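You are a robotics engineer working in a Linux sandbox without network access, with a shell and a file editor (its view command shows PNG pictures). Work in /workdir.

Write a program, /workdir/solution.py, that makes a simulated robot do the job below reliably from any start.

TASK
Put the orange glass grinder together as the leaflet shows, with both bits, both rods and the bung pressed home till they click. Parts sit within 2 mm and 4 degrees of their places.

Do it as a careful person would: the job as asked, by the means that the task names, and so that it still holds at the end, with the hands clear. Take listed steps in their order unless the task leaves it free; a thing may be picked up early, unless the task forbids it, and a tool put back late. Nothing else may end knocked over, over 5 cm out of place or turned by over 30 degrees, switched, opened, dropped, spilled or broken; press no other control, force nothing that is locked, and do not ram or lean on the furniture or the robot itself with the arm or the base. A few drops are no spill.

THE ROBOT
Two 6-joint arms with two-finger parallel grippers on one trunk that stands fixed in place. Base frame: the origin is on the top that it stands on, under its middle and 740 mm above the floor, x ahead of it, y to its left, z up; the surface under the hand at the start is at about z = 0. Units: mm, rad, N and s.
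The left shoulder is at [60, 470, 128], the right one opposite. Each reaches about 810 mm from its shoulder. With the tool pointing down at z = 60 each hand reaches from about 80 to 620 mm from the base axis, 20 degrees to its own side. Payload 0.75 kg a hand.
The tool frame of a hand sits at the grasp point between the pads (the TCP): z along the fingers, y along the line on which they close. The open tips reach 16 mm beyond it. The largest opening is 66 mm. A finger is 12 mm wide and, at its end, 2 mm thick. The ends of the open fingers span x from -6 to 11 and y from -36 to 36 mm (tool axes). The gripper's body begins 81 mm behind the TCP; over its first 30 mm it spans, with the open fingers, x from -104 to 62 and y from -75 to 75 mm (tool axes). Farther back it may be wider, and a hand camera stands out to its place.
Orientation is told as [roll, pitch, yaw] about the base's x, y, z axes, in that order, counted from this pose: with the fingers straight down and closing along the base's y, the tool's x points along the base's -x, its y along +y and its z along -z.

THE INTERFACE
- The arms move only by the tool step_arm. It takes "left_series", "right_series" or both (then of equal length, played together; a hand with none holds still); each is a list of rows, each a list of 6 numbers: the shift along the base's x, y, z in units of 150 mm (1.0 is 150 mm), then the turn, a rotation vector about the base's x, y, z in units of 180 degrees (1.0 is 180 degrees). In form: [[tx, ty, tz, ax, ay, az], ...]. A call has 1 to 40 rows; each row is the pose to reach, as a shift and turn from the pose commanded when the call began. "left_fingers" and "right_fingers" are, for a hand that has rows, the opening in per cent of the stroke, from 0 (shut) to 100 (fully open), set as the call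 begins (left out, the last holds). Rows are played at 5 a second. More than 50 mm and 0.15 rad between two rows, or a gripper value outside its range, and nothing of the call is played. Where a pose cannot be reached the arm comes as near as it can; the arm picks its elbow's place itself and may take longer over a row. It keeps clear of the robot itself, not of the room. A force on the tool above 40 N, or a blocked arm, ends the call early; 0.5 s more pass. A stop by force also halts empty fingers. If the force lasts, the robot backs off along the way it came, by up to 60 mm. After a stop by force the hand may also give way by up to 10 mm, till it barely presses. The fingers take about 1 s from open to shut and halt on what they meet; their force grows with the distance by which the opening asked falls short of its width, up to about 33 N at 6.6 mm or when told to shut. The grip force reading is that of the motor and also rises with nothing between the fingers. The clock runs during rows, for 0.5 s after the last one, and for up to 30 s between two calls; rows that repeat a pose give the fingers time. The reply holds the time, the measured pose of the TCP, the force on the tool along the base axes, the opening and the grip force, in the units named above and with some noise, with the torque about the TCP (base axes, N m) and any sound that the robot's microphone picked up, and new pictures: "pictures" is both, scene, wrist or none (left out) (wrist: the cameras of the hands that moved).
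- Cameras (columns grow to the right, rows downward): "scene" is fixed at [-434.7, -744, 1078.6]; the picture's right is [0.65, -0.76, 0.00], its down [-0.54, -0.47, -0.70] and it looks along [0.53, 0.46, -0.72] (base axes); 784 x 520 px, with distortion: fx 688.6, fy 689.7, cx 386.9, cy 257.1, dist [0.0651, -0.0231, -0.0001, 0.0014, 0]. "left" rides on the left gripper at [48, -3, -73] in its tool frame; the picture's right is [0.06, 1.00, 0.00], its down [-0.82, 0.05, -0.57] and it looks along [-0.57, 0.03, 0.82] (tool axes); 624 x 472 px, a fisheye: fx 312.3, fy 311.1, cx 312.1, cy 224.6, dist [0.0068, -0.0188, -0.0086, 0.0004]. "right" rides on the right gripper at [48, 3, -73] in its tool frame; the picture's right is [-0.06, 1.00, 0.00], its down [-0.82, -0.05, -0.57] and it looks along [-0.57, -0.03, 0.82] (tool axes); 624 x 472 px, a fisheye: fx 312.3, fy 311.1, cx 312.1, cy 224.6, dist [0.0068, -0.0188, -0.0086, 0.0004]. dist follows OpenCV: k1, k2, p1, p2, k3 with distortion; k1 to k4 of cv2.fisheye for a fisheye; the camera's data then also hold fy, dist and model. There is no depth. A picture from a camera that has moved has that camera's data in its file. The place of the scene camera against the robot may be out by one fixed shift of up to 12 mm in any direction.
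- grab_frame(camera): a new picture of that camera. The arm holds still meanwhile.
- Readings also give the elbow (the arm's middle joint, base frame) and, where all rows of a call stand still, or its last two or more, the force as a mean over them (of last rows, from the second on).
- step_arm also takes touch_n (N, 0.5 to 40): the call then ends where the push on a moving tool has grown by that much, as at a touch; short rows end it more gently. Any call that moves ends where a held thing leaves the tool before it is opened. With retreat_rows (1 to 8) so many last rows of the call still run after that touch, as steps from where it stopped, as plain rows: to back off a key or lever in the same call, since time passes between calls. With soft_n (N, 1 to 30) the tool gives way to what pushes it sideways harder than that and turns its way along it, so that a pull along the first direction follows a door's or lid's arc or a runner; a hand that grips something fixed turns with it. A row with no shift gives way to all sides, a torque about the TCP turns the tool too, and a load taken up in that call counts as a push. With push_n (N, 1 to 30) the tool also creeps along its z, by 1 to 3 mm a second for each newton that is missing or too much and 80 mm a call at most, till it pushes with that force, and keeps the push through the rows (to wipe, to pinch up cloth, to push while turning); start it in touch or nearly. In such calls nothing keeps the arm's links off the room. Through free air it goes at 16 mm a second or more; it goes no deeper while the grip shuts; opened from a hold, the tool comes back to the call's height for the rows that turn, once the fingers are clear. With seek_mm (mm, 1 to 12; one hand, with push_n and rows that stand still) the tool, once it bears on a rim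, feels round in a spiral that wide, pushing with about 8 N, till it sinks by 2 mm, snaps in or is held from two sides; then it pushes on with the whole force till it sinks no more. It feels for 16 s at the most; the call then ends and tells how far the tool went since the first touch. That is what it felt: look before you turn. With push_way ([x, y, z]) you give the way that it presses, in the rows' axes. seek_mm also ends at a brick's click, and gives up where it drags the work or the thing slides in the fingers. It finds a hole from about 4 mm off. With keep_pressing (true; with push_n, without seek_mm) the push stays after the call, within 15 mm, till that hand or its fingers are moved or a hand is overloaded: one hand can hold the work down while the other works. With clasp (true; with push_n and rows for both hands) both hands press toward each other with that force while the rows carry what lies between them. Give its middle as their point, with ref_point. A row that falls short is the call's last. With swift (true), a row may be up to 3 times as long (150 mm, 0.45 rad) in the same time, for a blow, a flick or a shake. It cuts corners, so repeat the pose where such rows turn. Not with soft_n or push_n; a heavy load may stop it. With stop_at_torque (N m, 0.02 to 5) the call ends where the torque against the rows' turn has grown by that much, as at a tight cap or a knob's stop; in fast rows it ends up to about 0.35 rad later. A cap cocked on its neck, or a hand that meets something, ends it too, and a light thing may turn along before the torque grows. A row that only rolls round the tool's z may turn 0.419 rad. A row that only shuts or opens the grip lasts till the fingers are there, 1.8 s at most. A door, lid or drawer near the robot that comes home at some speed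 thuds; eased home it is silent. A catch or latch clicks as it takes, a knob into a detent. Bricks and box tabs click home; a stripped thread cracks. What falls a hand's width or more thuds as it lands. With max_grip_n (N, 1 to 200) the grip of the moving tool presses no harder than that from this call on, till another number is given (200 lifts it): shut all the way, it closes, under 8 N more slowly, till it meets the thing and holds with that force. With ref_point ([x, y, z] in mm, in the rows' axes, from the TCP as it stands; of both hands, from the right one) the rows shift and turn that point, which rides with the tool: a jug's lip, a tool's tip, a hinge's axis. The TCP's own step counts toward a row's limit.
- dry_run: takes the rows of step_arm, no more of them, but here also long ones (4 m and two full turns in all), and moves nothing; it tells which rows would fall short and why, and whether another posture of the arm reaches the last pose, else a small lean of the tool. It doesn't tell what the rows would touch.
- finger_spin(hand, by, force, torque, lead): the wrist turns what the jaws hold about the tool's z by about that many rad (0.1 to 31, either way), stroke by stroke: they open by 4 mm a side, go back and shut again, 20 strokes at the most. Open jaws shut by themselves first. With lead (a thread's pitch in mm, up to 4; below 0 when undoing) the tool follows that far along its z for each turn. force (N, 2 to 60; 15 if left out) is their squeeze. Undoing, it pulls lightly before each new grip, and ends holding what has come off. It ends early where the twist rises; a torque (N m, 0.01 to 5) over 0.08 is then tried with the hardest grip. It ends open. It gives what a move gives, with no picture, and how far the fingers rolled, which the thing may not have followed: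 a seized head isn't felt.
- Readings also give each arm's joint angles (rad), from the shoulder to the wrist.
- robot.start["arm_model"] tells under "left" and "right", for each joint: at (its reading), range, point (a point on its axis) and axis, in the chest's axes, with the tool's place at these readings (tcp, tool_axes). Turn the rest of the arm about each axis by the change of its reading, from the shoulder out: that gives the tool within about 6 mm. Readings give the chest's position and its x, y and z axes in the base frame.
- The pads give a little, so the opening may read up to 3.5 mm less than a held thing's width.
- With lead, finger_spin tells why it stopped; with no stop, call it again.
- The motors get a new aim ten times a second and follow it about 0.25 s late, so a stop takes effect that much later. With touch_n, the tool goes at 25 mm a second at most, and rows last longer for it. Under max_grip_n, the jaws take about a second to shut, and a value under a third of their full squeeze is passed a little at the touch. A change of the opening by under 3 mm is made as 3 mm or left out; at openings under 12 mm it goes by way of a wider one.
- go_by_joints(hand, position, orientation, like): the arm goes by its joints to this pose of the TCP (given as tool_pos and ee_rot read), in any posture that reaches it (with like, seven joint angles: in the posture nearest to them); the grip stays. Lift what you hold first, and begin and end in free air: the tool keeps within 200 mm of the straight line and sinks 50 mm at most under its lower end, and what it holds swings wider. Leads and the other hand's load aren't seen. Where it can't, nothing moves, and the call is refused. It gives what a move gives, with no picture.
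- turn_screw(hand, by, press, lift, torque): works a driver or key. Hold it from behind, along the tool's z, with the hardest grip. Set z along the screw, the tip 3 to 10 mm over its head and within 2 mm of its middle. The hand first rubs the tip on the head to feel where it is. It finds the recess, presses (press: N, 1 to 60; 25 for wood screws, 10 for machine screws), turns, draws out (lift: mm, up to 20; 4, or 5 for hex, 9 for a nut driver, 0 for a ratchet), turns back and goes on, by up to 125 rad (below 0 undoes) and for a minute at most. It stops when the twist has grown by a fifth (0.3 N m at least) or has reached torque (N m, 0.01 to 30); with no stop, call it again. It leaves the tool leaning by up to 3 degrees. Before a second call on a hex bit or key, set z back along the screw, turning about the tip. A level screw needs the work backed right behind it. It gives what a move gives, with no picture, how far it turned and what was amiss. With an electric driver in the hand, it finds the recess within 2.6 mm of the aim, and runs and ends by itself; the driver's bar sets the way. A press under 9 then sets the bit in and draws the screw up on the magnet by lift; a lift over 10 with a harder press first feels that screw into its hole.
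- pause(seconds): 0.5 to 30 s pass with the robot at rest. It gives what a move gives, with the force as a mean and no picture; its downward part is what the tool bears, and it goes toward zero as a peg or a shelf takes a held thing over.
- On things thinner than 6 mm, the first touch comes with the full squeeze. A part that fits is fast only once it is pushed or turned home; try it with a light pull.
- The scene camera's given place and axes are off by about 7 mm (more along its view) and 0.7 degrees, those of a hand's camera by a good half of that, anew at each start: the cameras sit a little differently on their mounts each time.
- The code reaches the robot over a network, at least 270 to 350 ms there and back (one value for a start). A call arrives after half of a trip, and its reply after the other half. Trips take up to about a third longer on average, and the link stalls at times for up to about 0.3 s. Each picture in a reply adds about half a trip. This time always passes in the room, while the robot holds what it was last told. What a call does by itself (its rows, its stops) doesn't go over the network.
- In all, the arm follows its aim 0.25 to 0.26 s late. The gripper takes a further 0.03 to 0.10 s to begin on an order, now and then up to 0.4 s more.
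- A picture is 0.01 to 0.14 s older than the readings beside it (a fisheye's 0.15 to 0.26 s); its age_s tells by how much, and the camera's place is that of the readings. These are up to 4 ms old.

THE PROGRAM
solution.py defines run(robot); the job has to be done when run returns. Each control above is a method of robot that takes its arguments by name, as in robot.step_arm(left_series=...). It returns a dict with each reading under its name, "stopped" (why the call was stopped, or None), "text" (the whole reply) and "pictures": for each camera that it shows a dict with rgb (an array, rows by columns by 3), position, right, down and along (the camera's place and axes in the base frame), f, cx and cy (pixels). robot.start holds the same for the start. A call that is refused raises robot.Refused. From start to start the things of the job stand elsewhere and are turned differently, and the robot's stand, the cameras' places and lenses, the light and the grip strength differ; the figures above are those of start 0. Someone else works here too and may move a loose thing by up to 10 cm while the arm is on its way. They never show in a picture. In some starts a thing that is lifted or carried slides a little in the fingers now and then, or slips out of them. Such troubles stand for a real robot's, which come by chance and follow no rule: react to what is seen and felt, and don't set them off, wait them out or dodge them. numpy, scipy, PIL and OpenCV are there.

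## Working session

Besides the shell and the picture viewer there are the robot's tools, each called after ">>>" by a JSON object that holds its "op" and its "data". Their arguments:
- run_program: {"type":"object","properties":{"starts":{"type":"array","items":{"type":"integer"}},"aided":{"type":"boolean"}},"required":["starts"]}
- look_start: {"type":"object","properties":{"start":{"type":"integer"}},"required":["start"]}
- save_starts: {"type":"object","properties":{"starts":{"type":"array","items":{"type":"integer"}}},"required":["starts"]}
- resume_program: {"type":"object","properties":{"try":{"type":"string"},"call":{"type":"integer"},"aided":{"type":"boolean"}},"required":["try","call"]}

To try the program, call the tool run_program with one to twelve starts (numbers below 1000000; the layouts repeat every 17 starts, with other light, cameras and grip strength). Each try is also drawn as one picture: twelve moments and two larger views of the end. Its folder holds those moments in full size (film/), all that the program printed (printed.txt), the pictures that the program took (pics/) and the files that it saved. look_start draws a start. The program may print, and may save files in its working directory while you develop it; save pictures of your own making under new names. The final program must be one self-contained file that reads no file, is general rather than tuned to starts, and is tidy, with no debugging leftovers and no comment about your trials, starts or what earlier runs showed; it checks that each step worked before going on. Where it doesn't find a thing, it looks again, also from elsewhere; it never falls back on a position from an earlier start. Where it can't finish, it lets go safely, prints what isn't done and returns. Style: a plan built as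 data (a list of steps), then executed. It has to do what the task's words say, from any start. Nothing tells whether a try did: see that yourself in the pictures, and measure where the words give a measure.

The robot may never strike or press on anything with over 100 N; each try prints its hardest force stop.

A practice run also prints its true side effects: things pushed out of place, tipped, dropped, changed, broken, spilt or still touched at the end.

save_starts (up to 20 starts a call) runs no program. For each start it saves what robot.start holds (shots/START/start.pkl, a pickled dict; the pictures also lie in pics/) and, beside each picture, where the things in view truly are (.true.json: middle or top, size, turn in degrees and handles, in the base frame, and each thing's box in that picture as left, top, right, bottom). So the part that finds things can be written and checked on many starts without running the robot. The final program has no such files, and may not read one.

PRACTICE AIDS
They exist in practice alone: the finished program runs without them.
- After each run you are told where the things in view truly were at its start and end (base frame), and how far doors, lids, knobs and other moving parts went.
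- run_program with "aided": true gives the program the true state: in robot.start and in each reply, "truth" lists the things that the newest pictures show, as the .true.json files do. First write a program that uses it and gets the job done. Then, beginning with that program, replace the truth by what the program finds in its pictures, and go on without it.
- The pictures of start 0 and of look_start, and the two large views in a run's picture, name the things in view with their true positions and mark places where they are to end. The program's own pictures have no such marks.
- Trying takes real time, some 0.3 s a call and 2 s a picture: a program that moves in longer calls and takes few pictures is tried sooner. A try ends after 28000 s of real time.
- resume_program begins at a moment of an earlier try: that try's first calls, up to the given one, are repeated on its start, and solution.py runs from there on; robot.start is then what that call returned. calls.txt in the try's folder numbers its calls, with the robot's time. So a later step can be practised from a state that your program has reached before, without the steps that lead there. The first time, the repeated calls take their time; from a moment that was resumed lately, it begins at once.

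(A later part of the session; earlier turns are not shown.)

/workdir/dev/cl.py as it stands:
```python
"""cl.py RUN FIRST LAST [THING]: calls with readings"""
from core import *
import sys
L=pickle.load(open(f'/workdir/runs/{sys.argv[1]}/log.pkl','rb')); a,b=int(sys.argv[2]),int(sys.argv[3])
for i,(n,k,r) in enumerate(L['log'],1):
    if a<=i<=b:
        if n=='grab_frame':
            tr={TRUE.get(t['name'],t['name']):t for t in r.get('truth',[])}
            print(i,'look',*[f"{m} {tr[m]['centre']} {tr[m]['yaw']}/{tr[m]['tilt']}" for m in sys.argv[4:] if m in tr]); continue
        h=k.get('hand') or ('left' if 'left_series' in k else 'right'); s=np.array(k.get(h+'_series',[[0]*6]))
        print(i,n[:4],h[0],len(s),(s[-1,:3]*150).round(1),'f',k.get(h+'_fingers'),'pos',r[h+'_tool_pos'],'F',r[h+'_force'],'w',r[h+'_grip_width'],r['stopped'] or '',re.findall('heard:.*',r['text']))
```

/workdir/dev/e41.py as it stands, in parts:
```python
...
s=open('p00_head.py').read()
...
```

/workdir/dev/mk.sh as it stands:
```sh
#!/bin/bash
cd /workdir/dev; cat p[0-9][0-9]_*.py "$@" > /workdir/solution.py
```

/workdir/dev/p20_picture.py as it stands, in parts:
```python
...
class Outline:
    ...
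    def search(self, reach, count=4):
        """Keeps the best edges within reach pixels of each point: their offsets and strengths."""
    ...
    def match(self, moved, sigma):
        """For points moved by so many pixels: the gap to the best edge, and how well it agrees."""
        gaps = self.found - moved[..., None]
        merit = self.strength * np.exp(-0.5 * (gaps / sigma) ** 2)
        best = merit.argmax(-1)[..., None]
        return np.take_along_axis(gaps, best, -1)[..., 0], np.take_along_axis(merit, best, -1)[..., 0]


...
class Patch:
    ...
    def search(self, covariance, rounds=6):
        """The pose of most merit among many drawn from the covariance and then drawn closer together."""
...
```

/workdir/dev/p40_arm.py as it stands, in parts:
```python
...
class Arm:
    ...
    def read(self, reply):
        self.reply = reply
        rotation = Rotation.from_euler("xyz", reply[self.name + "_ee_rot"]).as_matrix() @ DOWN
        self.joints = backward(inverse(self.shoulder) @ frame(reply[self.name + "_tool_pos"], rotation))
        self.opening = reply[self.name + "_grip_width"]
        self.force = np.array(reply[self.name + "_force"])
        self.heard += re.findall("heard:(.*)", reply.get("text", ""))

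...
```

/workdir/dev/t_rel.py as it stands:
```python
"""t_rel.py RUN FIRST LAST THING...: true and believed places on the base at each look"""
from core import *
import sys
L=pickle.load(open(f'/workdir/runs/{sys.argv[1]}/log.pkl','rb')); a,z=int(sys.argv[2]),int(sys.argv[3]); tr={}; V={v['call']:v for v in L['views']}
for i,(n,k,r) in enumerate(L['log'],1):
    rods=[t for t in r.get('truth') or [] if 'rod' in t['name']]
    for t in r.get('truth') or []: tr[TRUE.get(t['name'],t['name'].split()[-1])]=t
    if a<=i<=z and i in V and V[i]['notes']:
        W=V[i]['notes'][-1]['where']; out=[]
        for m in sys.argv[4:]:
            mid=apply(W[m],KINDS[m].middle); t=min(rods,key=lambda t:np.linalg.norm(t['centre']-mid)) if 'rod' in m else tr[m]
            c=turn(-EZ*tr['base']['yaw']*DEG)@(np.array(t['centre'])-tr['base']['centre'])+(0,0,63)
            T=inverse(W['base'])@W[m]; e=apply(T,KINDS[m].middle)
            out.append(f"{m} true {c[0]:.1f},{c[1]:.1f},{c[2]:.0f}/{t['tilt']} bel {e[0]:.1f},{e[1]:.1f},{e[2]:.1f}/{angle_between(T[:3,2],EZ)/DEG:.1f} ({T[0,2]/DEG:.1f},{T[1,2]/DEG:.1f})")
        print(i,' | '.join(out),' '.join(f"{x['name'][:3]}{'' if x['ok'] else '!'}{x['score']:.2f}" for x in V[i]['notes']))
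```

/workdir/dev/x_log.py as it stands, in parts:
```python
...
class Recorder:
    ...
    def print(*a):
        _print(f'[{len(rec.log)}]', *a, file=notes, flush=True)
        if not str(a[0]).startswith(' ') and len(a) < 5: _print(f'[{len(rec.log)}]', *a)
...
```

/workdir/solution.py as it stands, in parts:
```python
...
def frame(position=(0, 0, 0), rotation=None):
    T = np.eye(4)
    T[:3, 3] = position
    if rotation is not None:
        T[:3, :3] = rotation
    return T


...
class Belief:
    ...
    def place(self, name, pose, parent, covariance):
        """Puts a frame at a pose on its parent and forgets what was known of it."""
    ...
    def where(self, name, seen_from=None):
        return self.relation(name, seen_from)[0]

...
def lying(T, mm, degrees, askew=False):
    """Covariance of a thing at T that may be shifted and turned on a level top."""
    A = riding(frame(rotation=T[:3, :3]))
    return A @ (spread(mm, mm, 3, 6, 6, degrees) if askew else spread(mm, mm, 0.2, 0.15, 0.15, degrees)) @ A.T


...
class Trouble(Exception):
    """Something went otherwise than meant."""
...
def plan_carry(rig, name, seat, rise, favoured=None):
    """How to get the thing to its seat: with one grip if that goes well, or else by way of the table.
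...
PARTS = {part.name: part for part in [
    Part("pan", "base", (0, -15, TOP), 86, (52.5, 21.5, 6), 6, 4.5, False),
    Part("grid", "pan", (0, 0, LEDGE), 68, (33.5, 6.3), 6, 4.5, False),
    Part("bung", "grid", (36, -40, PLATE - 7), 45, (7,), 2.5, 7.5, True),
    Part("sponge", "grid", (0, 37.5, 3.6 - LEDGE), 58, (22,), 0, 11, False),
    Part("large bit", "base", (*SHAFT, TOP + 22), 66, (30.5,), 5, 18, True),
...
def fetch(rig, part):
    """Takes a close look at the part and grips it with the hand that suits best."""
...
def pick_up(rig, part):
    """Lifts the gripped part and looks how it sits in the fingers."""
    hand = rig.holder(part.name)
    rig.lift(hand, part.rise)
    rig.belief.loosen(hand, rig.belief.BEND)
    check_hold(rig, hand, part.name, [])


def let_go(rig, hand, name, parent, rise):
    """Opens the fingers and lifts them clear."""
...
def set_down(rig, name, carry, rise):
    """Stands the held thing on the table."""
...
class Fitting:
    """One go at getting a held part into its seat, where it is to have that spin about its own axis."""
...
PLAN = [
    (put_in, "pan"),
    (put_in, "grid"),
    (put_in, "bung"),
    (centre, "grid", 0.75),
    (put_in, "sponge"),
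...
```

>>> {"op": "run_program", "data": {"starts": [228,222,14,204], "aided": true}}

```text
start 228: the program ran to its end; ended at 706 s after 373 calls; force stops 0; side effects: none; picture: runs/044_start228/film.png
truly, at the start (base frame, mm): grinder motor base middle [291.0, -43.0, 63.0], turned -95.0 degrees; grinder water pan middle [170.0, 274.0, 13.0], turned -129.0 degrees; grinder work grid middle [199.0, -241.0, 12.0], turned -43.0 degrees; wick sponge middle [263.0, -438.0, 23.0], turned -38.0 degrees; splash shield middle [432.0, 329.0, 69.0], turned -81.0 degrees; large grinding bit middle [484.0, -53.0, 11.0], turned 174.0 degrees; small grinding bit middle [218.0, -418.0, 15.0], turned -119.0 degrees; filler bung middle [458.0, 41.0, 10.0], turned 0.0 degrees; shield rod middle [450.0, 210.0, 42.0], turned -81.0 degrees; shield rod middle [457.0, 161.0, 42.0], turned -81.0 degrees; draining stand middle [444.0, 250.0, 16.0], turned -81.0 degrees; grinder leaflet middle [611.0, -89.0, 133.0], turned -90.0 degrees
truly, at the end (base frame, mm): grinder motor base middle [291.0, -43.0, 63.0], turned -95.0 degrees; grinder water pan middle [276.0, -41.0, 85.0], turned -95.0 degrees; grinder work grid middle [276.0, -41.0, 103.0], turned -95.0 degrees; wick sponge middle [263.0, -438.0, 23.0], turned -38.0 degrees; splash shield middle [432.0, 329.0, 69.0], turned -81.0 degrees; large grinding bit middle [484.0, -53.0, 11.0], turned 174.0 degrees; small grinding bit middle [218.0, -418.0, 15.0], turned -119.0 degrees; filler bung middle [233.0, -74.0, 100.0], turned -57.0 degrees; shield rod middle [450.0, 210.0, 42.0], turned -81.0 degrees; shield rod middle [457.0, 161.0, 42.0], turned -81.0 degrees; draining stand middle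 [444.0, 250.0, 16.0], turned -81.0 degrees
[145] grid: stopped in row 9 (right hand): the held thing left the tool; the commanded pose is now the measured one
[217] bung: LOW GRIP lift=True
[234] bung: no way to put it down
[373] not done: sponge, large bit, small bit, first rod, second rod, shield

start 222: the program ran to its end; ended at 638 s after 317 calls; force stops 0; side effects: none; picture: runs/044_start222/film.png
truly, at the start (base frame, mm): grinder motor base middle [244.0, -48.0, 63.0], turned -155.0 degrees; grinder water pan middle [117.0, 228.0, 13.0], turned -27.0 degrees; grinder work grid middle [111.0, -276.0, 12.0], turned 76.0 degrees; wick sponge middle [277.0, -201.0, 23.0], turned 143.0 degrees; splash shield middle [352.0, 343.0, 69.0], turned -71.0 degrees; large grinding bit middle [274.0, -390.0, 11.0], turned -95.0 degrees; small grinding bit middle [387.0, -225.0, 15.0], turned -29.0 degrees; filler bung middle [397.0, -46.0, 10.0], turned 143.0 degrees; shield rod middle [391.0, 229.0, 42.0], turned -71.0 degrees; shield rod middle [407.0, 182.0, 42.0], turned -71.0 degrees; grinder leaflet middle [569.0, -228.0, 133.0], turned -78.0 degrees; draining stand middle [378.0, 267.0, 16.0], turned -71.0 degrees
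truly, at the end (base frame, mm): grinder motor base middle [244.0, -48.0, 63.0], turned -155.0 degrees; grinder water pan middle [237.0, -34.0, 85.0], turned -156.0 degrees; grinder work grid middle [237.0, -34.0, 103.0], turned -156.0 degrees; wick sponge middle [277.0, -201.0, 23.0], turned 143.0 degrees; splash shield middle [352.0, 343.0, 69.0], turned -71.0 degrees; large grinding bit middle [274.0, -390.0, 11.0], turned -95.0 degrees; small grinding bit middle [387.0, -225.0, 15.0], turned -29.0 degrees; filler bung middle [188.0, -13.0, 100.0], turned 84.0 degrees; shield rod middle [391.0, 229.0, 42.0], turned -71.0 degrees; shield rod middle [407.0, 182.0, 42.0], turned -71.0 degrees; draining stand middle [378.0, 267.0, 16.0], turned -71.0 degrees; grinder leaflet middle [569.0, -228.0, 133.0], turned -78.0 degrees
[159] bung: LOW GRIP lift=True
[234] bung: it didn't click
[317] not done: sponge, large bit, small bit, first rod, second rod, shield

start 14: the program ran to its end; ended at 582 s after 304 calls; force stops 0; side effects: none; picture: runs/044_start14/film.png
truly, at the start (base frame, mm): grinder motor base middle [282.0, 36.0, 63.0], turned -100.0 degrees; grinder water pan middle [99.0, 258.0, 13.0], turned 132.0 degrees; grinder work grid middle [255.0, -193.0, 12.0], turned -78.0 degrees; wick sponge middle [420.0, -314.0, 23.0], turned -176.0 degrees; splash shield middle [351.0, 408.0, 69.0], turned -92.0 degrees; large grinding bit middle [42.0, -126.0, 11.0], turned -40.0 degrees; small grinding bit middle [336.0, -371.0, 15.0], turned -47.0 degrees; filler bung middle [429.0, 410.0, 10.0], turned 86.0 degrees; shield rod middle [347.0, 288.0, 42.0], turned -92.0 degrees; shield rod middle [345.0, 238.0, 42.0], turned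 -92.0 degrees; draining stand middle [348.0, 328.0, 16.0], turned -92.0 degrees; grinder leaflet middle [558.0, -28.0, 133.0], turned -88.0 degrees
truly, at the end (base frame, mm): grinder motor base middle [282.0, 36.0, 63.0], turned -100.0 degrees; grinder water pan middle [266.0, 38.0, 85.0], turned -100.0 degrees; grinder work grid middle [267.0, 38.0, 103.0], turned -100.0 degrees; wick sponge middle [420.0, -314.0, 23.0], turned -176.0 degrees; splash shield middle [351.0, 408.0, 69.0], turned -92.0 degrees; large grinding bit middle [42.0, -126.0, 11.0], turned -40.0 degrees; small grinding bit middle [336.0, -371.0, 15.0], turned -47.0 degrees; filler bung middle [221.0, 9.0, 101.0], turned -166.0 degrees; shield rod middle [347.0, 288.0, 42.0], turned -92.0 degrees; shield rod middle [345.0, 238.0, 42.0], turned -92.0 degrees; draining stand middle [348.0, 328.0, 16.0], turned -92.0 degrees
[158] bung: LOW GRIP lift=False
[176] bung: no way to put it down
[304] not done: sponge, large bit, small bit, first rod, second rod, shield

start 204: the program ran to its end; ended at 608 s after 341 calls; force stops 0; side effects: none; picture: runs/044_start204/film.png
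truly, at the start (base frame, mm): grinder motor base middle [259.0, -94.0, 63.0], turned -96.0 degrees; grinder water pan middle [176.0, 179.0, 13.0], turned 2.0 degrees; grinder work grid middle [166.0, -284.0, 12.0], turned 79.0 degrees; wick sponge middle [285.0, -490.0, 23.0], turned 141.0 degrees; splash shield middle [429.0, 251.0, 69.0], turned -90.0 degrees; large grinding bit middle [225.0, -410.0, 11.0], turned 141.0 degrees; small grinding bit middle [273.0, -271.0, 15.0], turned -64.0 degrees; filler bung middle [366.0, -235.0, 10.0], turned -137.0 degrees; shield rod middle [430.0, 131.0, 42.0], turned -90.0 degrees; shield rod middle [430.0, 81.0, 42.0], turned -90.0 degrees; draining stand middle [429.0, 171.0, 16.0], turned -90.0 degrees; grinder leaflet middle [548.0, -292.0, 133.0], turned -95.0 degrees
truly, at the end (base frame, mm): grinder motor base middle [259.0, -94.0, 63.0], turned -96.0 degrees; grinder water pan middle [245.0, -92.0, 85.0], turned -96.0 degrees; grinder work grid middle [245.0, -92.0, 103.0], turned -96.0 degrees; wick sponge middle [285.0, -490.0, 23.0], turned 141.0 degrees; splash shield middle [429.0, 251.0, 69.0], turned -90.0 degrees; large grinding bit middle [225.0, -410.0, 11.0], turned 141.0 degrees; small grinding bit middle [273.0, -271.0, 15.0], turned -64.0 degrees; filler bung middle [201.0, -124.0, 101.0], turned -86.0 degrees; shield rod middle [430.0, 131.0, 42.0], turned -90.0 degrees; shield rod middle [430.0, 81.0, 42.0], turned -90.0 degrees; grinder leaflet middle [548.0, -292.0, 133.0], turned -95.0 degrees
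[170] bung: LOW GRIP lift=False
[267] bung: it didn't click
[341] not done: sponge, large bit, small bit, first rod, second rod, shield
```

```bash
cd /workdir/runs; for d in 044_start222 044_start204; do echo == $d; grep "didn't click" -B4 -A22 $d/notes.txt | grep -v "close\|middle" | cut -c1-110 | head -26; done; cd ../dev; python cl.py 044_start222 228 246 bung grid | cut -c1-150
```

```text
== 044_start222
[226]    circle 1.3 0 [0.3 3.5 0.6] [ 0.7 -3.  28.2]  
[228]    circle 1.3 0 [0.3 3.6 0.5] [-0.1 -6.1 27.9]  
[230]    circle 1.3 0 [0.4 3.6 0.5] [ 1.5 -2.9 27.8]  
[232]    circle 1.3 0 [0.4 3.6 0.5] [ 1.8 -6.2 30.1]  
[234] bung: it didn't click
[253]    restore [0.4 0.2 0.1]
[255] bung right 0.0 tilt -7 at [ 0.  0. 15.] w 22 False
[273]    grasp [ 0.23 -0.67  0.37]
[290]    rim 7 [0.4  1.28 0.18]
[295]    circle 1.5 1 [0.3 4.9 0.3] [-2.3 -4.8  6. ]  
[296]    felt [0.3 4.8 0.3] [-0.7 -0.6 11.8]
[298]    seen [0.4 4.9 0.2] 
[300]    circle 1.3 4 [0.4 5.1 0.1] [0.3 3.1 3.2]  
[302]    circle 1.3 4 [0.4 4.7 0.5] [-0.4 -3.6  4.4]  
[304]    circle 1.3 4 [0.4 3.9 0.3] [ 0.3  1.9 11.3]  
[306]    circle 1.3 4 [0.2 0.1 0.3] [ 0.6  0.3 10.2] CLICK 
[308]    circle 1.3 4 [ 0.1 -0.2  0.4] [-1.8 -2.3 17.3] CLICK 
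[310]    circle 1.3 4 [ 0.1 -0.3  0.3] [-0.7 -1.9 22.1] CLICK 
[314]    after True [0.27 0.52 0.69]
[317] not done: sponge, large bit, small bit, first rod, second rod, shield
== 044_start204
[258]    circle 1.3 0 [0.3 2.7 0.5] [ 2.9  2.9 32.3]  
[260]    circle 1.3 0 [0.3 2.7 0.4] [-0.3 -4.6 23. ]  
[262]    circle 1.3 0 [0.3 2.7 0.4] [ 2.1  1.5 32.6]  
[264]    circle 1.3 0 [0.3 2.7 0.4] [ 2.   2.6 33.4]  
[267] bung: it didn't click
[269]    restore [0.5 0.1 0.5]
[272] bung left 0.11 tilt -22 at [ 0.  0. 16.] w 22 False
[290]    grasp [ 0.37 -0.57  0.89]
[293]    circle 1.3 4 [0.3 2.3 2.2] [  2.4 -10.1   4.3]  
[295]    circle 1.3 4 [0.3 1.2 2.1] [  3.1 -12.1   8.9] CLICK 
[297]    circle 1.3 4 [0.3 0.  2. ] [ 0.4 -0.9  7.7] CLICK 
[299]    circle 1.3 4 [ 0.2 -0.2  1.7] [ 0.8 -6.9 15.6] CLICK 
[301]    circle 1.3 4 [ 0.2 -0.4  1.4] [ 2.7 -7.2 18.5] CLICK 
[305]    after True [0.21 0.04 1.19]
[310] grid right -0.01 tilt 0 at [61.  0. 14.] w 3.2 False
[324]    grasp [0.35 0.85 0.26]
[341] not done: sponge, large bit, small bit, first rod, second rod, shield
228 look bung [189.0, -12.0, 104.0] 128.0/1 grid [238.0, -34.0, 102.0] -156.0/0
229 step l 11 [0. 0. 0.] f None pos [183.3, -21.9, 119.3] F [1.5, -2.9, 27.8] w 20.7  []
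230 look bung [189.0, -12.0, 104.0] 128.0/1 grid [238.0, -34.0, 102.0] -155.0/0
231 step l 11 [0. 0. 0.] f None pos [183.3, -21.9, 119.3] F [1.8, -6.2, 30.1] w 20.7  []
232 look bung [189.0, -12.0, 104.0] 128.0/1 grid [238.0, -34.0, 102.0] -155.0/0
233 go_b l 1 [0 0 0] f None pos [183.6, -21.8, 119.8] F [-0.4, 3.7, -1.5] w 20.8  []
234 step l 6 [ 0.4  1.6 29.6] f None pos [183.2, -20.1, 136.9] F [-0.2, 0.6, -6.7] w 20.7  []
235 step l 3 [0. 0. 0.] f None pos [183.3, -20.2, 138.0] F [0.6, -1.1, -4.9] w 20.7  []
236 step l 8 [-0.4  2.4 30.5] f None pos [183.2, -19.3, 168.1] F [0.8, 0.7, -6.4] w 20.7  []
237 step l 36 [-111.7 -113.1 -114.1] f None pos [73.6, -130.1, 67.8] F [-1.8, 21.6, -2.1] w 20.7  []
238 look bung [81.0, -121.0, 53.0] 73.0/1 grid [237.0, -33.0, 103.0] -156.0/0
239 step l 5 [  3.9   1.7 -16.9] f None pos [75.4, -128.6, 50.4] F [0.8, -8.8, 2.6] w 20.7  []
240 look bung [83.0, -119.0, 36.0] 73.0/1 grid [237.0, -33.0, 103.0] -156.0/0
241 step l 5 [ -3.   -0.7 -16.8] f None pos [73.8, -130.1, 40.0] F [0.4, 0.6, 3.3] w 20.7  []
242 look bung [81.0, -120.0, 25.0] 73.0/1 grid [237.0, -33.0, 103.0] -156.0/0
243 step l 2 [ 0.2 -0.3 -6.8] f None pos [73.9, -130.9, 35.0] F [-0.1, -5.2, 3.5] w 20.7  []
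244 step l 2 [ 0.1 -0.2 -5.6] f None pos [73.9, -131.1, 28.9] F [0.5, -4.9, 3.9] w 20.7  []
245 step l 2 [ 0.1 -0.2 -4. ] f None pos [73.9, -131.5, 24.7] F [0.9, -5.0, 3.6] w 20.7  []
246 step l 2 [ 0.1 -0.1 -3. ] f None pos [73.8, -131.7, 24.2] F [0.6, 0.5, 9.3] w 20.7  []
```

```bash
cd /workdir/dev; cat > x_away.py <<'E'

PLAN[4:] = []
_press, _state = Fitting.press, dict(n=0)
def press(s):
    if s.name != "bung" or _state["n"]:
        return _press(s)
    _state["n"] += 1
    rig, b, grid = s.rig, s.rig.belief, PARTS["grid"]
    let_go(rig, s.hand, "bung", "grid", 45)
    seat = b.seated["grid"]
    fetch(rig, grid)
    del b.seated["grid"]
    pick_up(rig, grid)
    set_down(rig, "grid", plan_carry(rig, "grid", None, 68), 68)
    T = b.where("bung")
    b.place("bung", frame(T[:3, 3] * (1, 1, 0)), None, lying(T, 2, 2))
    b.seat("grid", *seat)
    raise Trouble("GRID TAKEN AWAY")
Fitting.press = press
E
./mk.sh x_away.py x_log.py; python3 -m py_compile ../solution.py
```

```text
(no output)
```

>>> {"op": "run_program", "data": {"starts": [228,222,14,204], "aided": true}}

```text
start 228: the program ran to its end; ended at 1081 s after 514 calls; force stops 0; side effects: none; picture: runs/045_start228/film.png
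truly, at the start (base frame, mm): grinder motor base middle [291.0, -43.0, 63.0], turned -95.0 degrees; grinder water pan middle [170.0, 274.0, 13.0], turned -129.0 degrees; grinder work grid middle [199.0, -241.0, 12.0], turned -43.0 degrees; wick sponge middle [263.0, -438.0, 23.0], turned -38.0 degrees; splash shield middle [432.0, 329.0, 69.0], turned -81.0 degrees; large grinding bit middle [484.0, -53.0, 11.0], turned 174.0 degrees; small grinding bit middle [218.0, -418.0, 15.0], turned -119.0 degrees; filler bung middle [458.0, 41.0, 10.0], turned 0.0 degrees; shield rod middle [450.0, 210.0, 42.0], turned -81.0 degrees; shield rod middle [457.0, 161.0, 42.0], turned -81.0 degrees; draining stand middle [444.0, 250.0, 16.0], turned -81.0 degrees; grinder leaflet middle [611.0, -89.0, 133.0], turned -90.0 degrees
truly, at the end (base frame, mm): grinder motor base middle [291.0, -43.0, 63.0], turned -95.0 degrees; grinder water pan middle [276.0, -42.0, 85.0], turned -94.0 degrees; grinder work grid middle [276.0, -41.0, 103.0], turned -94.0 degrees; wick sponge middle [263.0, -438.0, 23.0], turned -38.0 degrees; splash shield middle [432.0, 329.0, 69.0], turned -81.0 degrees; large grinding bit middle [484.0, -53.0, 11.0], turned 174.0 degrees; small grinding bit middle [218.0, -418.0, 15.0], turned -119.0 degrees; filler bung middle [234.0, -74.0, 100.0], turned -22.0 degrees; shield rod middle [450.0, 210.0, 42.0], turned -81.0 degrees; shield rod middle [457.0, 161.0, 42.0], turned -81.0 degrees; draining stand middle [444.0, 250.0, 16.0], turned -81.0 degrees
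[177] grid: stopped in row 12 (right hand): the held thing left the tool; the commanded pose is now the measured one
[324] bung: GRID TAKEN AWAY
[514] not done: sponge, large bit, small bit, first rod, second rod, shield

start 222: the program ran to its end; ended at 1219 s after 605 calls; force stops 1, the hardest at 44 N; side effects: none; picture: runs/045_start222/film.png
truly, at the start (base frame, mm): grinder motor base middle [244.0, -48.0, 63.0], turned -155.0 degrees; grinder water pan middle [117.0, 228.0, 13.0], turned -27.0 degrees; grinder work grid middle [111.0, -276.0, 12.0], turned 76.0 degrees; wick sponge middle [277.0, -201.0, 23.0], turned 143.0 degrees; splash shield middle [352.0, 343.0, 69.0], turned -71.0 degrees; large grinding bit middle [274.0, -390.0, 11.0], turned -95.0 degrees; small grinding bit middle [387.0, -225.0, 15.0], turned -29.0 degrees; filler bung middle [397.0, -46.0, 10.0], turned 143.0 degrees; shield rod middle [391.0, 229.0, 42.0], turned -71.0 degrees; shield rod middle [407.0, 182.0, 42.0], turned -71.0 degrees; grinder leaflet middle [569.0, -228.0, 133.0], turned -78.0 degrees; draining stand middle [378.0, 267.0, 16.0], turned -71.0 degrees
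truly, at the end (base frame, mm): grinder motor base middle [244.0, -48.0, 63.0], turned -155.0 degrees; grinder water pan middle [238.0, -34.0, 85.0], turned -156.0 degrees; grinder work grid middle [238.0, -34.0, 103.0], turned -155.0 degrees; wick sponge middle [277.0, -201.0, 23.0], turned 143.0 degrees; splash shield middle [352.0, 343.0, 69.0], turned -71.0 degrees; large grinding bit middle [274.0, -390.0, 11.0], turned -95.0 degrees; small grinding bit middle [387.0, -225.0, 15.0], turned -29.0 degrees; filler bung middle [188.0, -12.0, 100.0], turned 155.0 degrees; shield rod middle [391.0, 229.0, 42.0], turned -71.0 degrees; shield rod middle [407.0, 182.0, 42.0], turned -71.0 degrees; draining stand middle [378.0, 267.0, 16.0], turned -71.0 degrees; grinder leaflet middle [569.0, -228.0, 133.0], turned -78.0 degrees
[242] bung: GRID TAKEN AWAY
[488] bung: it didn't click
[605] not done: sponge, large bit, small bit, first rod, second rod, shield

start 14: the program ran to its end; ended at 951 s after 465 calls; force stops 0; side effects: none; picture: runs/045_start14/film.png
truly, at the start (base frame, mm): grinder motor base middle [282.0, 36.0, 63.0], turned -100.0 degrees; grinder water pan middle [99.0, 258.0, 13.0], turned 132.0 degrees; grinder work grid middle [255.0, -193.0, 12.0], turned -78.0 degrees; wick sponge middle [420.0, -314.0, 23.0], turned -176.0 degrees; splash shield middle [351.0, 408.0, 69.0], turned -92.0 degrees; large grinding bit middle [42.0, -126.0, 11.0], turned -40.0 degrees; small grinding bit middle [336.0, -371.0, 15.0], turned -47.0 degrees; filler bung middle [429.0, 410.0, 10.0], turned 86.0 degrees; shield rod middle [347.0, 288.0, 42.0], turned -92.0 degrees; shield rod middle [345.0, 238.0, 42.0], turned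 -92.0 degrees; draining stand middle [348.0, 328.0, 16.0], turned -92.0 degrees; grinder leaflet middle [558.0, -28.0, 133.0], turned -88.0 degrees
truly, at the end (base frame, mm): grinder motor base middle [282.0, 36.0, 63.0], turned -100.0 degrees; grinder water pan middle [267.0, 38.0, 85.0], turned -100.0 degrees; grinder work grid middle [267.0, 38.0, 103.0], turned -100.0 degrees; wick sponge middle [420.0, -314.0, 23.0], turned -176.0 degrees; splash shield middle [351.0, 408.0, 69.0], turned -92.0 degrees; large grinding bit middle [42.0, -126.0, 11.0], turned -40.0 degrees; small grinding bit middle [336.0, -371.0, 15.0], turned -47.0 degrees; filler bung middle [222.0, 9.0, 100.0], turned 109.0 degrees; shield rod middle [347.0, 288.0, 42.0], turned -92.0 degrees; shield rod middle [345.0, 238.0, 42.0], turned -92.0 degrees; draining stand middle [348.0, 328.0, 16.0], turned -92.0 degrees
[22] pan: lost sight of it on the way down
[32] pan: lost sight of it on the way down
[267] bung: GRID TAKEN AWAY
[465] not done: sponge, large bit, small bit, first rod, second rod, shield

start 204: the program ran to its end; ended at 434 s after 251 calls; force stops 0; side effects: gr grid is still touched; picture: runs/045_start204/film.png
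truly, at the start (base frame, mm): grinder motor base middle [259.0, -94.0, 63.0], turned -96.0 degrees; grinder water pan middle [176.0, 179.0, 13.0], turned 2.0 degrees; grinder work grid middle [166.0, -284.0, 12.0], turned 79.0 degrees; wick sponge middle [285.0, -490.0, 23.0], turned 141.0 degrees; splash shield middle [429.0, 251.0, 69.0], turned -90.0 degrees; large grinding bit middle [225.0, -410.0, 11.0], turned 141.0 degrees; small grinding bit middle [273.0, -271.0, 15.0], turned -64.0 degrees; filler bung middle [366.0, -235.0, 10.0], turned -137.0 degrees; shield rod middle [430.0, 131.0, 42.0], turned -90.0 degrees; shield rod middle [430.0, 81.0, 42.0], turned -90.0 degrees; draining stand middle [429.0, 171.0, 16.0], turned -90.0 degrees; grinder leaflet middle [548.0, -292.0, 133.0], turned -95.0 degrees
truly, at the end (base frame, mm): grinder motor base middle [259.0, -94.0, 63.0], turned -96.0 degrees; grinder water pan middle [245.0, -93.0, 85.0], turned -96.0 degrees; grinder work grid middle [244.0, -93.0, 169.0], turned -96.0 degrees; wick sponge middle [285.0, -490.0, 23.0], turned 141.0 degrees; splash shield middle [429.0, 251.0, 69.0], turned -90.0 degrees; large grinding bit middle [225.0, -410.0, 11.0], turned 141.0 degrees; small grinding bit middle [273.0, -271.0, 15.0], turned -64.0 degrees; filler bung middle [200.0, -125.0, 175.0], turned -101.0 degrees; shield rod middle [430.0, 131.0, 42.0], turned -90.0 degrees; shield rod middle [430.0, 81.0, 42.0], turned -90.0 degrees; grinder leaflet middle [548.0, -292.0, 133.0], turned -95.0 degrees; draining stand middle [429.0, 171.0, 16.0], turned -90.0 degrees
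Traceback (most recent call last):
  File "solution.py", line 2400, in run
    try: _run(rec)
         ~~~~^^^^^
  File "solution.py", line 2342, in run
    if not action(rig, part, *details):
           ~~~~~~^^^^^^^^^^^^^^^^^^^^^
  File "solution.py", line 2267, in put_in
    leave_seated(rig, part, fitting)
    ~~~~~~~~~~~~^^^^^^^^^^^^^^^^^^^^
  File "solution.py", line 2182, in leave_seated
    fitting.press()
    ~~~~~~~~~~~~~^^
  File "solution.py", line 2361, in press
    set_down(rig, "grid", plan_carry(rig, "grid", None, 68), 68)
    ~~~~~~~~^^^^^^^^^^^^^^^^^^^^^^^^^^^^^^^^^^^^^^^^^^^^^^^^^^^^
  File "solution.py", line 1979, in set_down
    b, hand, pose = rig.belief, carry.hand, carry.stopover @ carry.spin
                                            ~~~~~~~~~~~~~~~^~~~~~~~~~~~
TypeError: unsupported operand type(s) for @: 'NoneType' and 'NoneType'
```

```bash
cd /workdir/runs; grep "TAKEN AWAY" -A90 045_start222/notes.txt | grep -v "close\|middle" | cut -c1-150 | head -75; grep -B6 -A6 "lost sight" 045_start14/notes.txt | cut -c1-120 | head -30
```

```text
[242] bung: GRID TAKEN AWAY
[268]    restore [241.4 -91.8  25.1]
[271] grid right 0.44 tilt 0 at [61.  0. 14.] w 3.2 False
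[286]    grasp [0.54 0.46 0.34]
[304]    rim 33.5 [0.26 0.46 0.26]
[318]    rim 6.3 [0.22 2.08 0.28]
[325]    felt [1.1 0.2 0.2] [ 1.9  4.  12.7]
[327]    seen [1.2 0.6 0.3] 
[330]    after True [1.31 0.59 0.25]
[344] bung right 0.26 tilt -15 at [ 0.  0. 16.] w 22 False
[362]    grasp [0.39 0.97 1.15]
[381]    rim 7 [0.25 0.19 0.28]
[386]    felt [0.5 4.4 3.7] [ 1.8  4.9 15. ]
[388]    seen [0.6 4.8 5.5] 
[390]    circle 1.3 4 [0.5 5.  6.8] [-1.5 -3.   0.7]  
[398]    upright [-6.9 17.1  6.   2.3] [0.9 5.1 3.3]
[400]    circle 1.3 4 [1.4 5.  4.3] [-1.2 -3.6  4.8]  
[402]    circle 1.3 4 [1.5 4.8 6.3] [-0.6 -3.5  9.6]  
[415]       only ['stand', 'base', 'grid']
[415]    upright [-6.4 16.7 11.   3.2] [1.4 4.8 4.8]
[417]    circle 1.3 4 [3.  4.4 2.1] [-2.1 -5.4 14.6]  
[419]    circle 1.3 4 [2.9 4.1 2.9] [-3.5 -9.5 17.4]  
[421]    circle 1.3 4 [2.1 3.6 3.4] [-4.6 -5.7 23.2]  
[423]    circle 1.3 4 [ 2.6  4.4 11. ] [-0.2 -1.3 26.1]  
[436]    upright [-11.   12.3  11.    2.2] [2.7 4.  3.8]
[438]    circle 1.3 4 [3.1 4.2 6.4] [ -4.1 -10.8  30.4]  
[451]       only ['stand', 'base', 'grid']
[451]    upright [-6.4  9.4 11.   2.3] [3.5 4.1 7.8]
[453]    circle 1.3 4 [3.5 5.  2.3] [-0.5  1.1  6.1]  
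[455]    circle 1.3 4 [4.5 5.1 5.3] [-1.9 -5.3  7.3]  
[460]    upright [-5.3  9.5  3.   1.2] [4.9 4.7 0.3]
[462]    circle 1.3 4 [5.9 4.6 1.7] [-1.2 -1.5 15.7]  
[464]    circle 1.3 4 [9.7 2.7 9.9] [-2.1 -6.3 15.1]  
[475]    upright [-9.8 11.7  9.   3. ] [12.8  3.7 10.7]
[477]    circle 1.3 4 [13.8  3.8 12.3] [-4.6 -9.  19.8]  
[486]    upright [-12.2  10.7   7.    2.1] [14.8  4.1  6.5]
[488] bung: it didn't click
[506]    restore [0.3 0.2 0.5]
[509] bung left 1.1 tilt -53 at [ 0.  0. 16.] w 22 False
[523]    grasp [ 0.28 -0.62  0.28]
[538]    rim 7 [0.29 2.96 0.64]
[545]    circle 1.5 1 [0.3 5.4 0.9] [ 0.8  1.3 10.9]  
[547]       only ['grid', 'bung']
[547]    circle 2 1 [0.3 4.1 0.8] [-0.1 -0.3  9.4]  
[548]    felt [0.3 4.  1. ] [ 0.4  0.6 11.1]
[550]    seen [0.4 4.  0.9] 
[552]       only ['grid', 'bung']
[552]    circle 1.3 4 [0.4 4.1 1.1] [-0.9  0.   4.7]  
[554]       only ['grid', 'bung']
[554]    circle 1.3 4 [0.4 4.1 0.8] [ 1.2 -0.9  8.2]  
[556]       only ['grid', 'bung']
[556]    circle 1.3 4 [0.4 3.9 1.1] [-0.9 -0.2 11.5]  
[558]       only ['grid', 'bung']
[558]    circle 1.3 4 [0.1 0.1 0.6] [-2.1 -0.2 12.4] CLICK 
[560]       only ['grid', 'bung']
[560]    circle 1.3 4 [ 0.3 -0.1  0.5] [ 0.8 -2.3 21.7] CLICK 
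[564]    after True [0.09 0.07 0.51]
[569] grid right -0.03 tilt 0 at [61.  0. 14.] w 3.2 False
[584]    grasp [ 0.44 -0.69  0.41]
[605] not done: sponge, large bit, small bit, first rod, second rod, shield
[18] pan left -0.09 tilt 0 at [  0. -66.  14.] w 2.75 False
[22] pan: lost sight of it on the way down
[26] pan left 0.15 tilt 7 at [ 0. 66. 14.] w 2.75 False
[32] pan: lost sight of it on the way down
[36] pan left 0.38 tilt -7 at [ 0. 66. 14.] w 2.75 False
[42]    close left [33.39  1.3   1.18  0.4 ]
[51]    grasp [ 0.58 -0.5   0.26]
[63]    close pan [11.28  0.76  0.32  0.5 ]
[74]    rim 52.5 [0.26 0.5  0.54]
[97]    rim 21.5 [ 0.95 -2.29  1.55]
```

```bash
cd /workdir/dev; export OMP_NUM_THREADS=1; python cl.py 045_start14 14 38 pan | cut -c1-130; python t_rel.py 045_start14 14 38 pan | cut -c1-170; cd ../runs; python3 - <<'E'
import glob,re,collections,numpy as np
out=[]
for f in sorted(glob.glob('03[4-9]_*/notes.txt')+glob.glob('04*_*/notes.txt')):
    cur=None
    for l in open(f).read().split('\n'):
        m=re.match(r'\[\d+\] (\w[\w ]*?) (left|right) \S+ tilt (\S+) at \[(.*)\] w',l)
        if m: cur=dict(n=m[1],h=m[2],t=int(m[3]),z=float(m[4].split()[2]),up=0,circ=0,f=f[:13],g=None); out.append(cur)
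        m=re.search(r'grasp \[(.*)\]',l)
        if m and cur: cur['g']=float(m[1].split()[1])
        if cur and 'upright' in l: cur['up']+=1
        if cur and 'circle 1.3' in l: cur['circ']+=1
for n in ('bung','small bit'):
  for c in sorted([c for c in out if c['n']==n and c['circ'] and c['g'] is not None],key=lambda c:c['z']+c['g']): print(n[:2],c['t'],round(c['z']+c['g'],1),'up',c['up'],'c',c['circ'],end=' | ')
  print()
E
```

```text
14 step r 18 [  -0.8 -329.9    5. ] f None pos [290.8, -469.2, 322.3] F [7.5, 0.3, 6.7] w 66.0  []
15 step l 17 [ -53.9 -364.4 -108.3] f 100.0 pos [233.9, 109.2, 216.4] F [-2.0, 3.3, 1.9] w 66.0  []
16 look pan [99.0, 258.0, 13.0] 132.0/0
17 step l 14 [-149.9  182.1  -59.2] f 100.0 pos [84.2, 288.5, 157.8] F [0.2, -8.1, 2.1] w 66.0  []
18 look pan [99.0, 258.0, 13.0] 132.0/0
19 step l 27 [ 63.8  11.2 -46.6] f 26.89393939393939 pos [148.1, 300.6, 111.6] F [3.9, -6.8, 3.0] w 17.6  []
20 look pan [99.0, 258.0, 13.0] 132.0/0
21 step l 8 [ -1.3   0.8 -37.5] f None pos [145.6, 301.5, 76.8] F [0.6, -0.5, 4.8] w 17.6  []
22 look pan [41.0, 244.0, 13.0] 131.0/0
23 step l 36 [-76.2 -56.6  83.9] f 100.0 pos [70.4, 243.7, 155.8] F [1.5, -7.4, 3.2] w 66.0  []
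24 look pan [41.0, 244.0, 13.0] 131.0/0
25 step l 8 [-74.9   4.1  38.8] f 100.0 pos [-3.8, 249.5, 190.4] F [-0.7, 0.3, -4.8] w 66.0  []
26 look pan [41.0, 244.0, 13.0] 131.0/0
27 step l 12 [ -0.2 -48.6 -91.8] f 26.89393939393939 pos [-5.2, 200.7, 106.5] F [-0.6, -0.7, 4.1] w 17.4  []
28 look pan [41.0, 244.0, 13.0] 131.0/0
29 step l 8 [ -0.8   1.1 -31.4] f None pos [-5.4, 201.8, 75.8] F [0.0, -0.4, 4.6] w 17.4  []
30 look pan [41.0, 244.0, 13.0] 131.0/0
31 step l 8 [  2.7  -0.8 -33.8] f None pos [-2.5, 200.5, 42.0] F [-0.4, -1.6, 4.5] w 17.4  []
32 look pan [41.0, 244.0, 13.0] 131.0/0
33 step l 7 [-0.8 -2.  40.3] f None pos [-3.0, 202.7, 70.9] F [0.2, 0.5, -6.1] w 17.4  []
34 step l 27 [63.3 29.1 76.9] f 100.0 pos [58.6, 229.7, 150.1] F [-0.2, -0.9, -6.7] w 66.0  []
35 step l 5 [4.5 0.6 2.6] f 100.0 pos [63.3, 230.1, 153.8] F [-0.4, -0.6, -5.3] w 66.0  []
36 look pan [41.0, 244.0, 13.0] 131.0/0
37 step l 8 [-78.5 -25.  -50.2] f 26.89393939393939 pos [-13.3, 207.7, 108.1] F [1.3, 7.0, -0.7] w 17.6  []
38 look pan [41.0, 244.0, 13.0] 131.0/0
16 pan true -186.8,-218.8,13/0 bel -188.2,-217.4,12.4/0.1 (0.1,-0.1) bas0.54 gri0.66 bas0.54
18 pan true -186.8,-218.8,13/0 bel -188.2,-217.2,12.4/0.2 (-0.0,-0.2) bas0.69 pan0.49 pan0.50
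20 pan true -186.8,-218.8,13/0 bel -188.2,-217.2,12.5/0.2 (0.0,-0.2) sta0.79 pan0.54
22 pan true -163.0,-273.5,13/0 bel -188.2,-217.2,12.5/0.2 (0.0,-0.2) sta0.76
24 pan true -163.0,-273.5,13/0 bel -165.5,-271.8,12.5/0.1 (-0.1,0.1) sta0.83 pan0.54
26 pan true -163.0,-273.5,13/0 bel -166.1,-270.4,11.4/0.5 (-0.3,0.4) bas0.52 pan!0.51 pan0.51 sta0.81 pan0.51
28 pan true -163.0,-273.5,13/0 bel -166.0,-270.4,11.5/0.4 (-0.3,0.3) pan0.44
30 pan true -163.0,-273.5,13/0 bel -165.9,-270.3,11.4/0.4 (-0.2,0.3) pan0.45
36 pan true -163.0,-273.5,13/0 bel -165.9,-271.0,11.6/0.2 (-0.2,0.1) pan0.51 pan0.51
38 pan true -163.0,-273.5,13/0 bel -165.8,-271.1,11.6/0.3 (-0.2,0.2) pan0.61
bu -22 11.3 up 0 c 13 | bu 0 11.5 up 0 c 13 | bu -15 12.0 up 0 c 5 | bu 0 12.1 up 0 c 6 | bu -15 12.3 up 0 c 13 | bu 0 12.7 up 0 c 6 | bu -15 12.9 up 0 c 5 | bu -7 13.2 up 0 c 6 | bu -22 13.7 up 0 c 5 | bu -7 13.9 up 0 c 6 | bu -7 14.0 up 0 c 6 | bu -53 14.1 up 0 c 6 | bu -7 14.3 up 0 c 13 | bu -7 14.3 up 0 c 6 | bu -53 14.4 up 10 c 10 | bu -7 14.6 up 0 c 5 | bu -7 14.6 up 0 c 6 | bu -22 14.6 up 0 c 6 | bu -7 14.7 up 0 c 6 | bu 0 14.7 up 0 c 4 | bu -15 14.8 up 0 c 13 | bu -53 14.8 up 0 c 6 | bu -15 14.9 up 0 c 6 | bu -53 14.9 up 0 c 6 | bu -7 14.9 up 0 c 6 | bu -15 15.2 up 0 c 5 | bu -15 15.2 up 0 c 6 | bu 38 15.3 up 0 c 4 | bu -60 15.3 up 1 c 6 | bu -30 15.4 up 0 c 6 | bu -53 15.4 up 0 c 5 | bu -22 15.4 up 0 c 5 | bu -7 15.5 up 0 c 5 | bu -7 15.7 up 0 c 5 | bu -15 15.8 up 0 c 4 | bu -53 15.8 up 2 c 6 | bu -15 15.8 up 0 c 5 | bu -15 15.8 up 0 c 5 | bu -7 15.9 up 0 c 5 | bu -22 16.0 up 1 c 4 | bu -22 16.1 up 1 c 5 | bu -15 16.6 up 3 c 5 | bu -30 16.7 up 0 c 6 | bu -15 16.7 up 0 c 6 | bu -22 16.8 up 0 c 5 | bu -22 16.9 up 0 c 6 | bu -15 16.9 up 0 c 5 | bu -60 16.9 up 1 c 6 | bu -15 17.0 up 7 c 13 | 
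sm -15 6.7 up 3 c 13 | sm -7 7.4 up 3 c 6 | sm -7 8.1 up 0 c 5 | sm -7 8.8 up 1 c 7 | sm -7 8.9 up 2 c 6 | sm -7 9.0 up 3 c 6 | sm -7 9.0 up 2 c 6 | sm 7 9.2 up 0 c 3 | sm -7 9.2 up 0 c 7 | sm -7 9.3 up 0 c 7 | sm -7 9.3 up 0 c 7 | sm -15 9.4 up 3 c 6 | sm -15 9.4 up 2 c 10 | sm -7 9.4 up 0 c 7 | sm -15 9.4 up 6 c 13 | sm -15 9.4 up 7 c 6 | sm 7 9.4 up 0 c 7 | sm -7 9.7 up 2 c 3 | sm -7 9.7 up 0 c 6 | sm -7 9.7 up 0 c 6 | sm -22 9.9 up 3 c 5 | sm -7 9.9 up 0 c 6 | sm -15 9.9 up 0 c 6 | sm -7 9.9 up 3 c 6 | sm -7 10.0 up 2 c 6 | sm 7 10.2 up 1 c 13 | sm 7 10.8 up 0 c 4 | 
```

```bash
cd /workdir/dev; export OMP_NUM_THREADS=1; python cl.py 045_start222 380 490 bung | grep -n "stopped\|force" | cut -c1-220; python t_rel.py 045_start222 386 488 bung | cut -c1-170
```

```text
65:444 step r 2 [0.3 0.5 0.1] f None pos [192.6, -12.2, 114.5] F [0.4, 1.8, 7.1] w 20.7 stopped in row 2 (right hand): the force on the tool passed its limit at 44 N (the readings are from after the stop); the commanded 
388 bung true 34.2,-56.8,106/63 bel 36.6,-55.4,105.6/5.7 (5.0,2.8) sta0.85 bas0.64 gri0.79 bun0.52
390 bung true 34.2,-56.8,106/63 bel 36.7,-55.6,105.8/7.0 (6.1,3.4) sta0.85 bas0.64 gri0.81 bun0.55
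398 bung true 31.1,-58.7,106/63 bel 34.8,-56.6,105.9/3.5 (3.0,1.8) sta0.85 bas0.65 gri0.80 bun0.53
400 bung true 31.6,-57.7,106/64 bel 34.3,-56.2,105.8/4.6 (3.9,2.3) sta0.85 bas0.66 gri0.80 bun0.53
402 bung true 31.6,-57.7,106/65 bel 34.4,-56.2,105.5/6.6 (5.7,3.1) sta0.85 bas0.63 gri0.80 bun0.52
415 bung true 29.8,-59.1,106/61 bel 32.8,-57.0,105.6/4.5 (-3.8,-2.4) sta0.84 bas0.67 gri0.81
417 bung true 29.8,-59.1,106/60 bel 32.2,-57.4,105.2/2.3 (2.0,1.2) sta0.86 bas0.68 gri0.81 bun0.45
419 bung true 29.8,-59.1,106/61 bel 32.2,-57.3,104.9/3.2 (2.7,1.7) sta0.84 bas0.66 gri0.81 bun0.49
421 bung true 30.2,-58.2,106/65 bel 32.9,-56.8,104.3/3.6 (3.0,2.1) sta0.85 bas0.66 gri0.80 bun0.47
423 bung true 31.6,-57.7,106/67 bel 33.5,-56.5,105.0/11.2 (9.3,6.2) sta0.85 bas0.67 gri0.80 bun0.52
436 bung true 29.8,-59.1,106/63 bel 32.3,-57.3,104.7/4.0 (3.2,2.4) sta0.84 bas0.66 gri0.78 bun0.45
438 bung true 29.8,-59.1,106/62 bel 32.3,-57.3,104.9/6.5 (5.2,3.9) sta0.86 bas0.66 gri0.79 bun0.48
451 bung true 27.6,-61.4,108/63 bel 30.0,-58.7,104.8/7.6 (-6.6,-3.8) sta0.85 bas0.75 gri0.79 bun!0.34
453 bung true 28.0,-60.5,107/63 bel 30.7,-58.5,105.8/2.1 (-1.9,-1.0) sta0.86 bas0.70 gri0.78 bun0.46
455 bung true 29.4,-60.0,107/63 bel 31.0,-58.7,105.9/5.5 (4.4,3.2) sta0.85 bas0.71 gri0.78 bun0.51
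460 bung true 27.6,-61.4,107/62 bel 29.9,-59.5,105.6/0.1 (-0.1,-0.0) sta0.84 bas0.74 gri0.80 bun0.44
462 bung true 27.6,-61.4,107/62 bel 29.6,-60.1,105.4/1.9 (1.5,1.2) sta0.84 bas0.73 gri0.79 bun0.49
464 bung true 27.6,-61.4,107/57 bel 27.6,-61.6,103.3/10.0 (8.3,5.6) sta0.85 bas0.71 gri0.79 bun0.50
475 bung true 25.5,-63.7,107/52 bel 25.3,-63.7,104.3/10.8 (8.8,6.2) sta0.85 bas0.70 gri0.80 bun0.56
477 bung true 25.5,-63.7,107/50 bel 24.8,-64.3,104.4/12.5 (10.1,7.1) sta0.85 bas0.69 gri0.80 bun0.56
486 bung true 23.7,-65.1,107/49 bel 23.4,-65.6,104.8/6.6 (5.4,3.8) sta0.85 bas0.69 gri0.80 bun0.50
```

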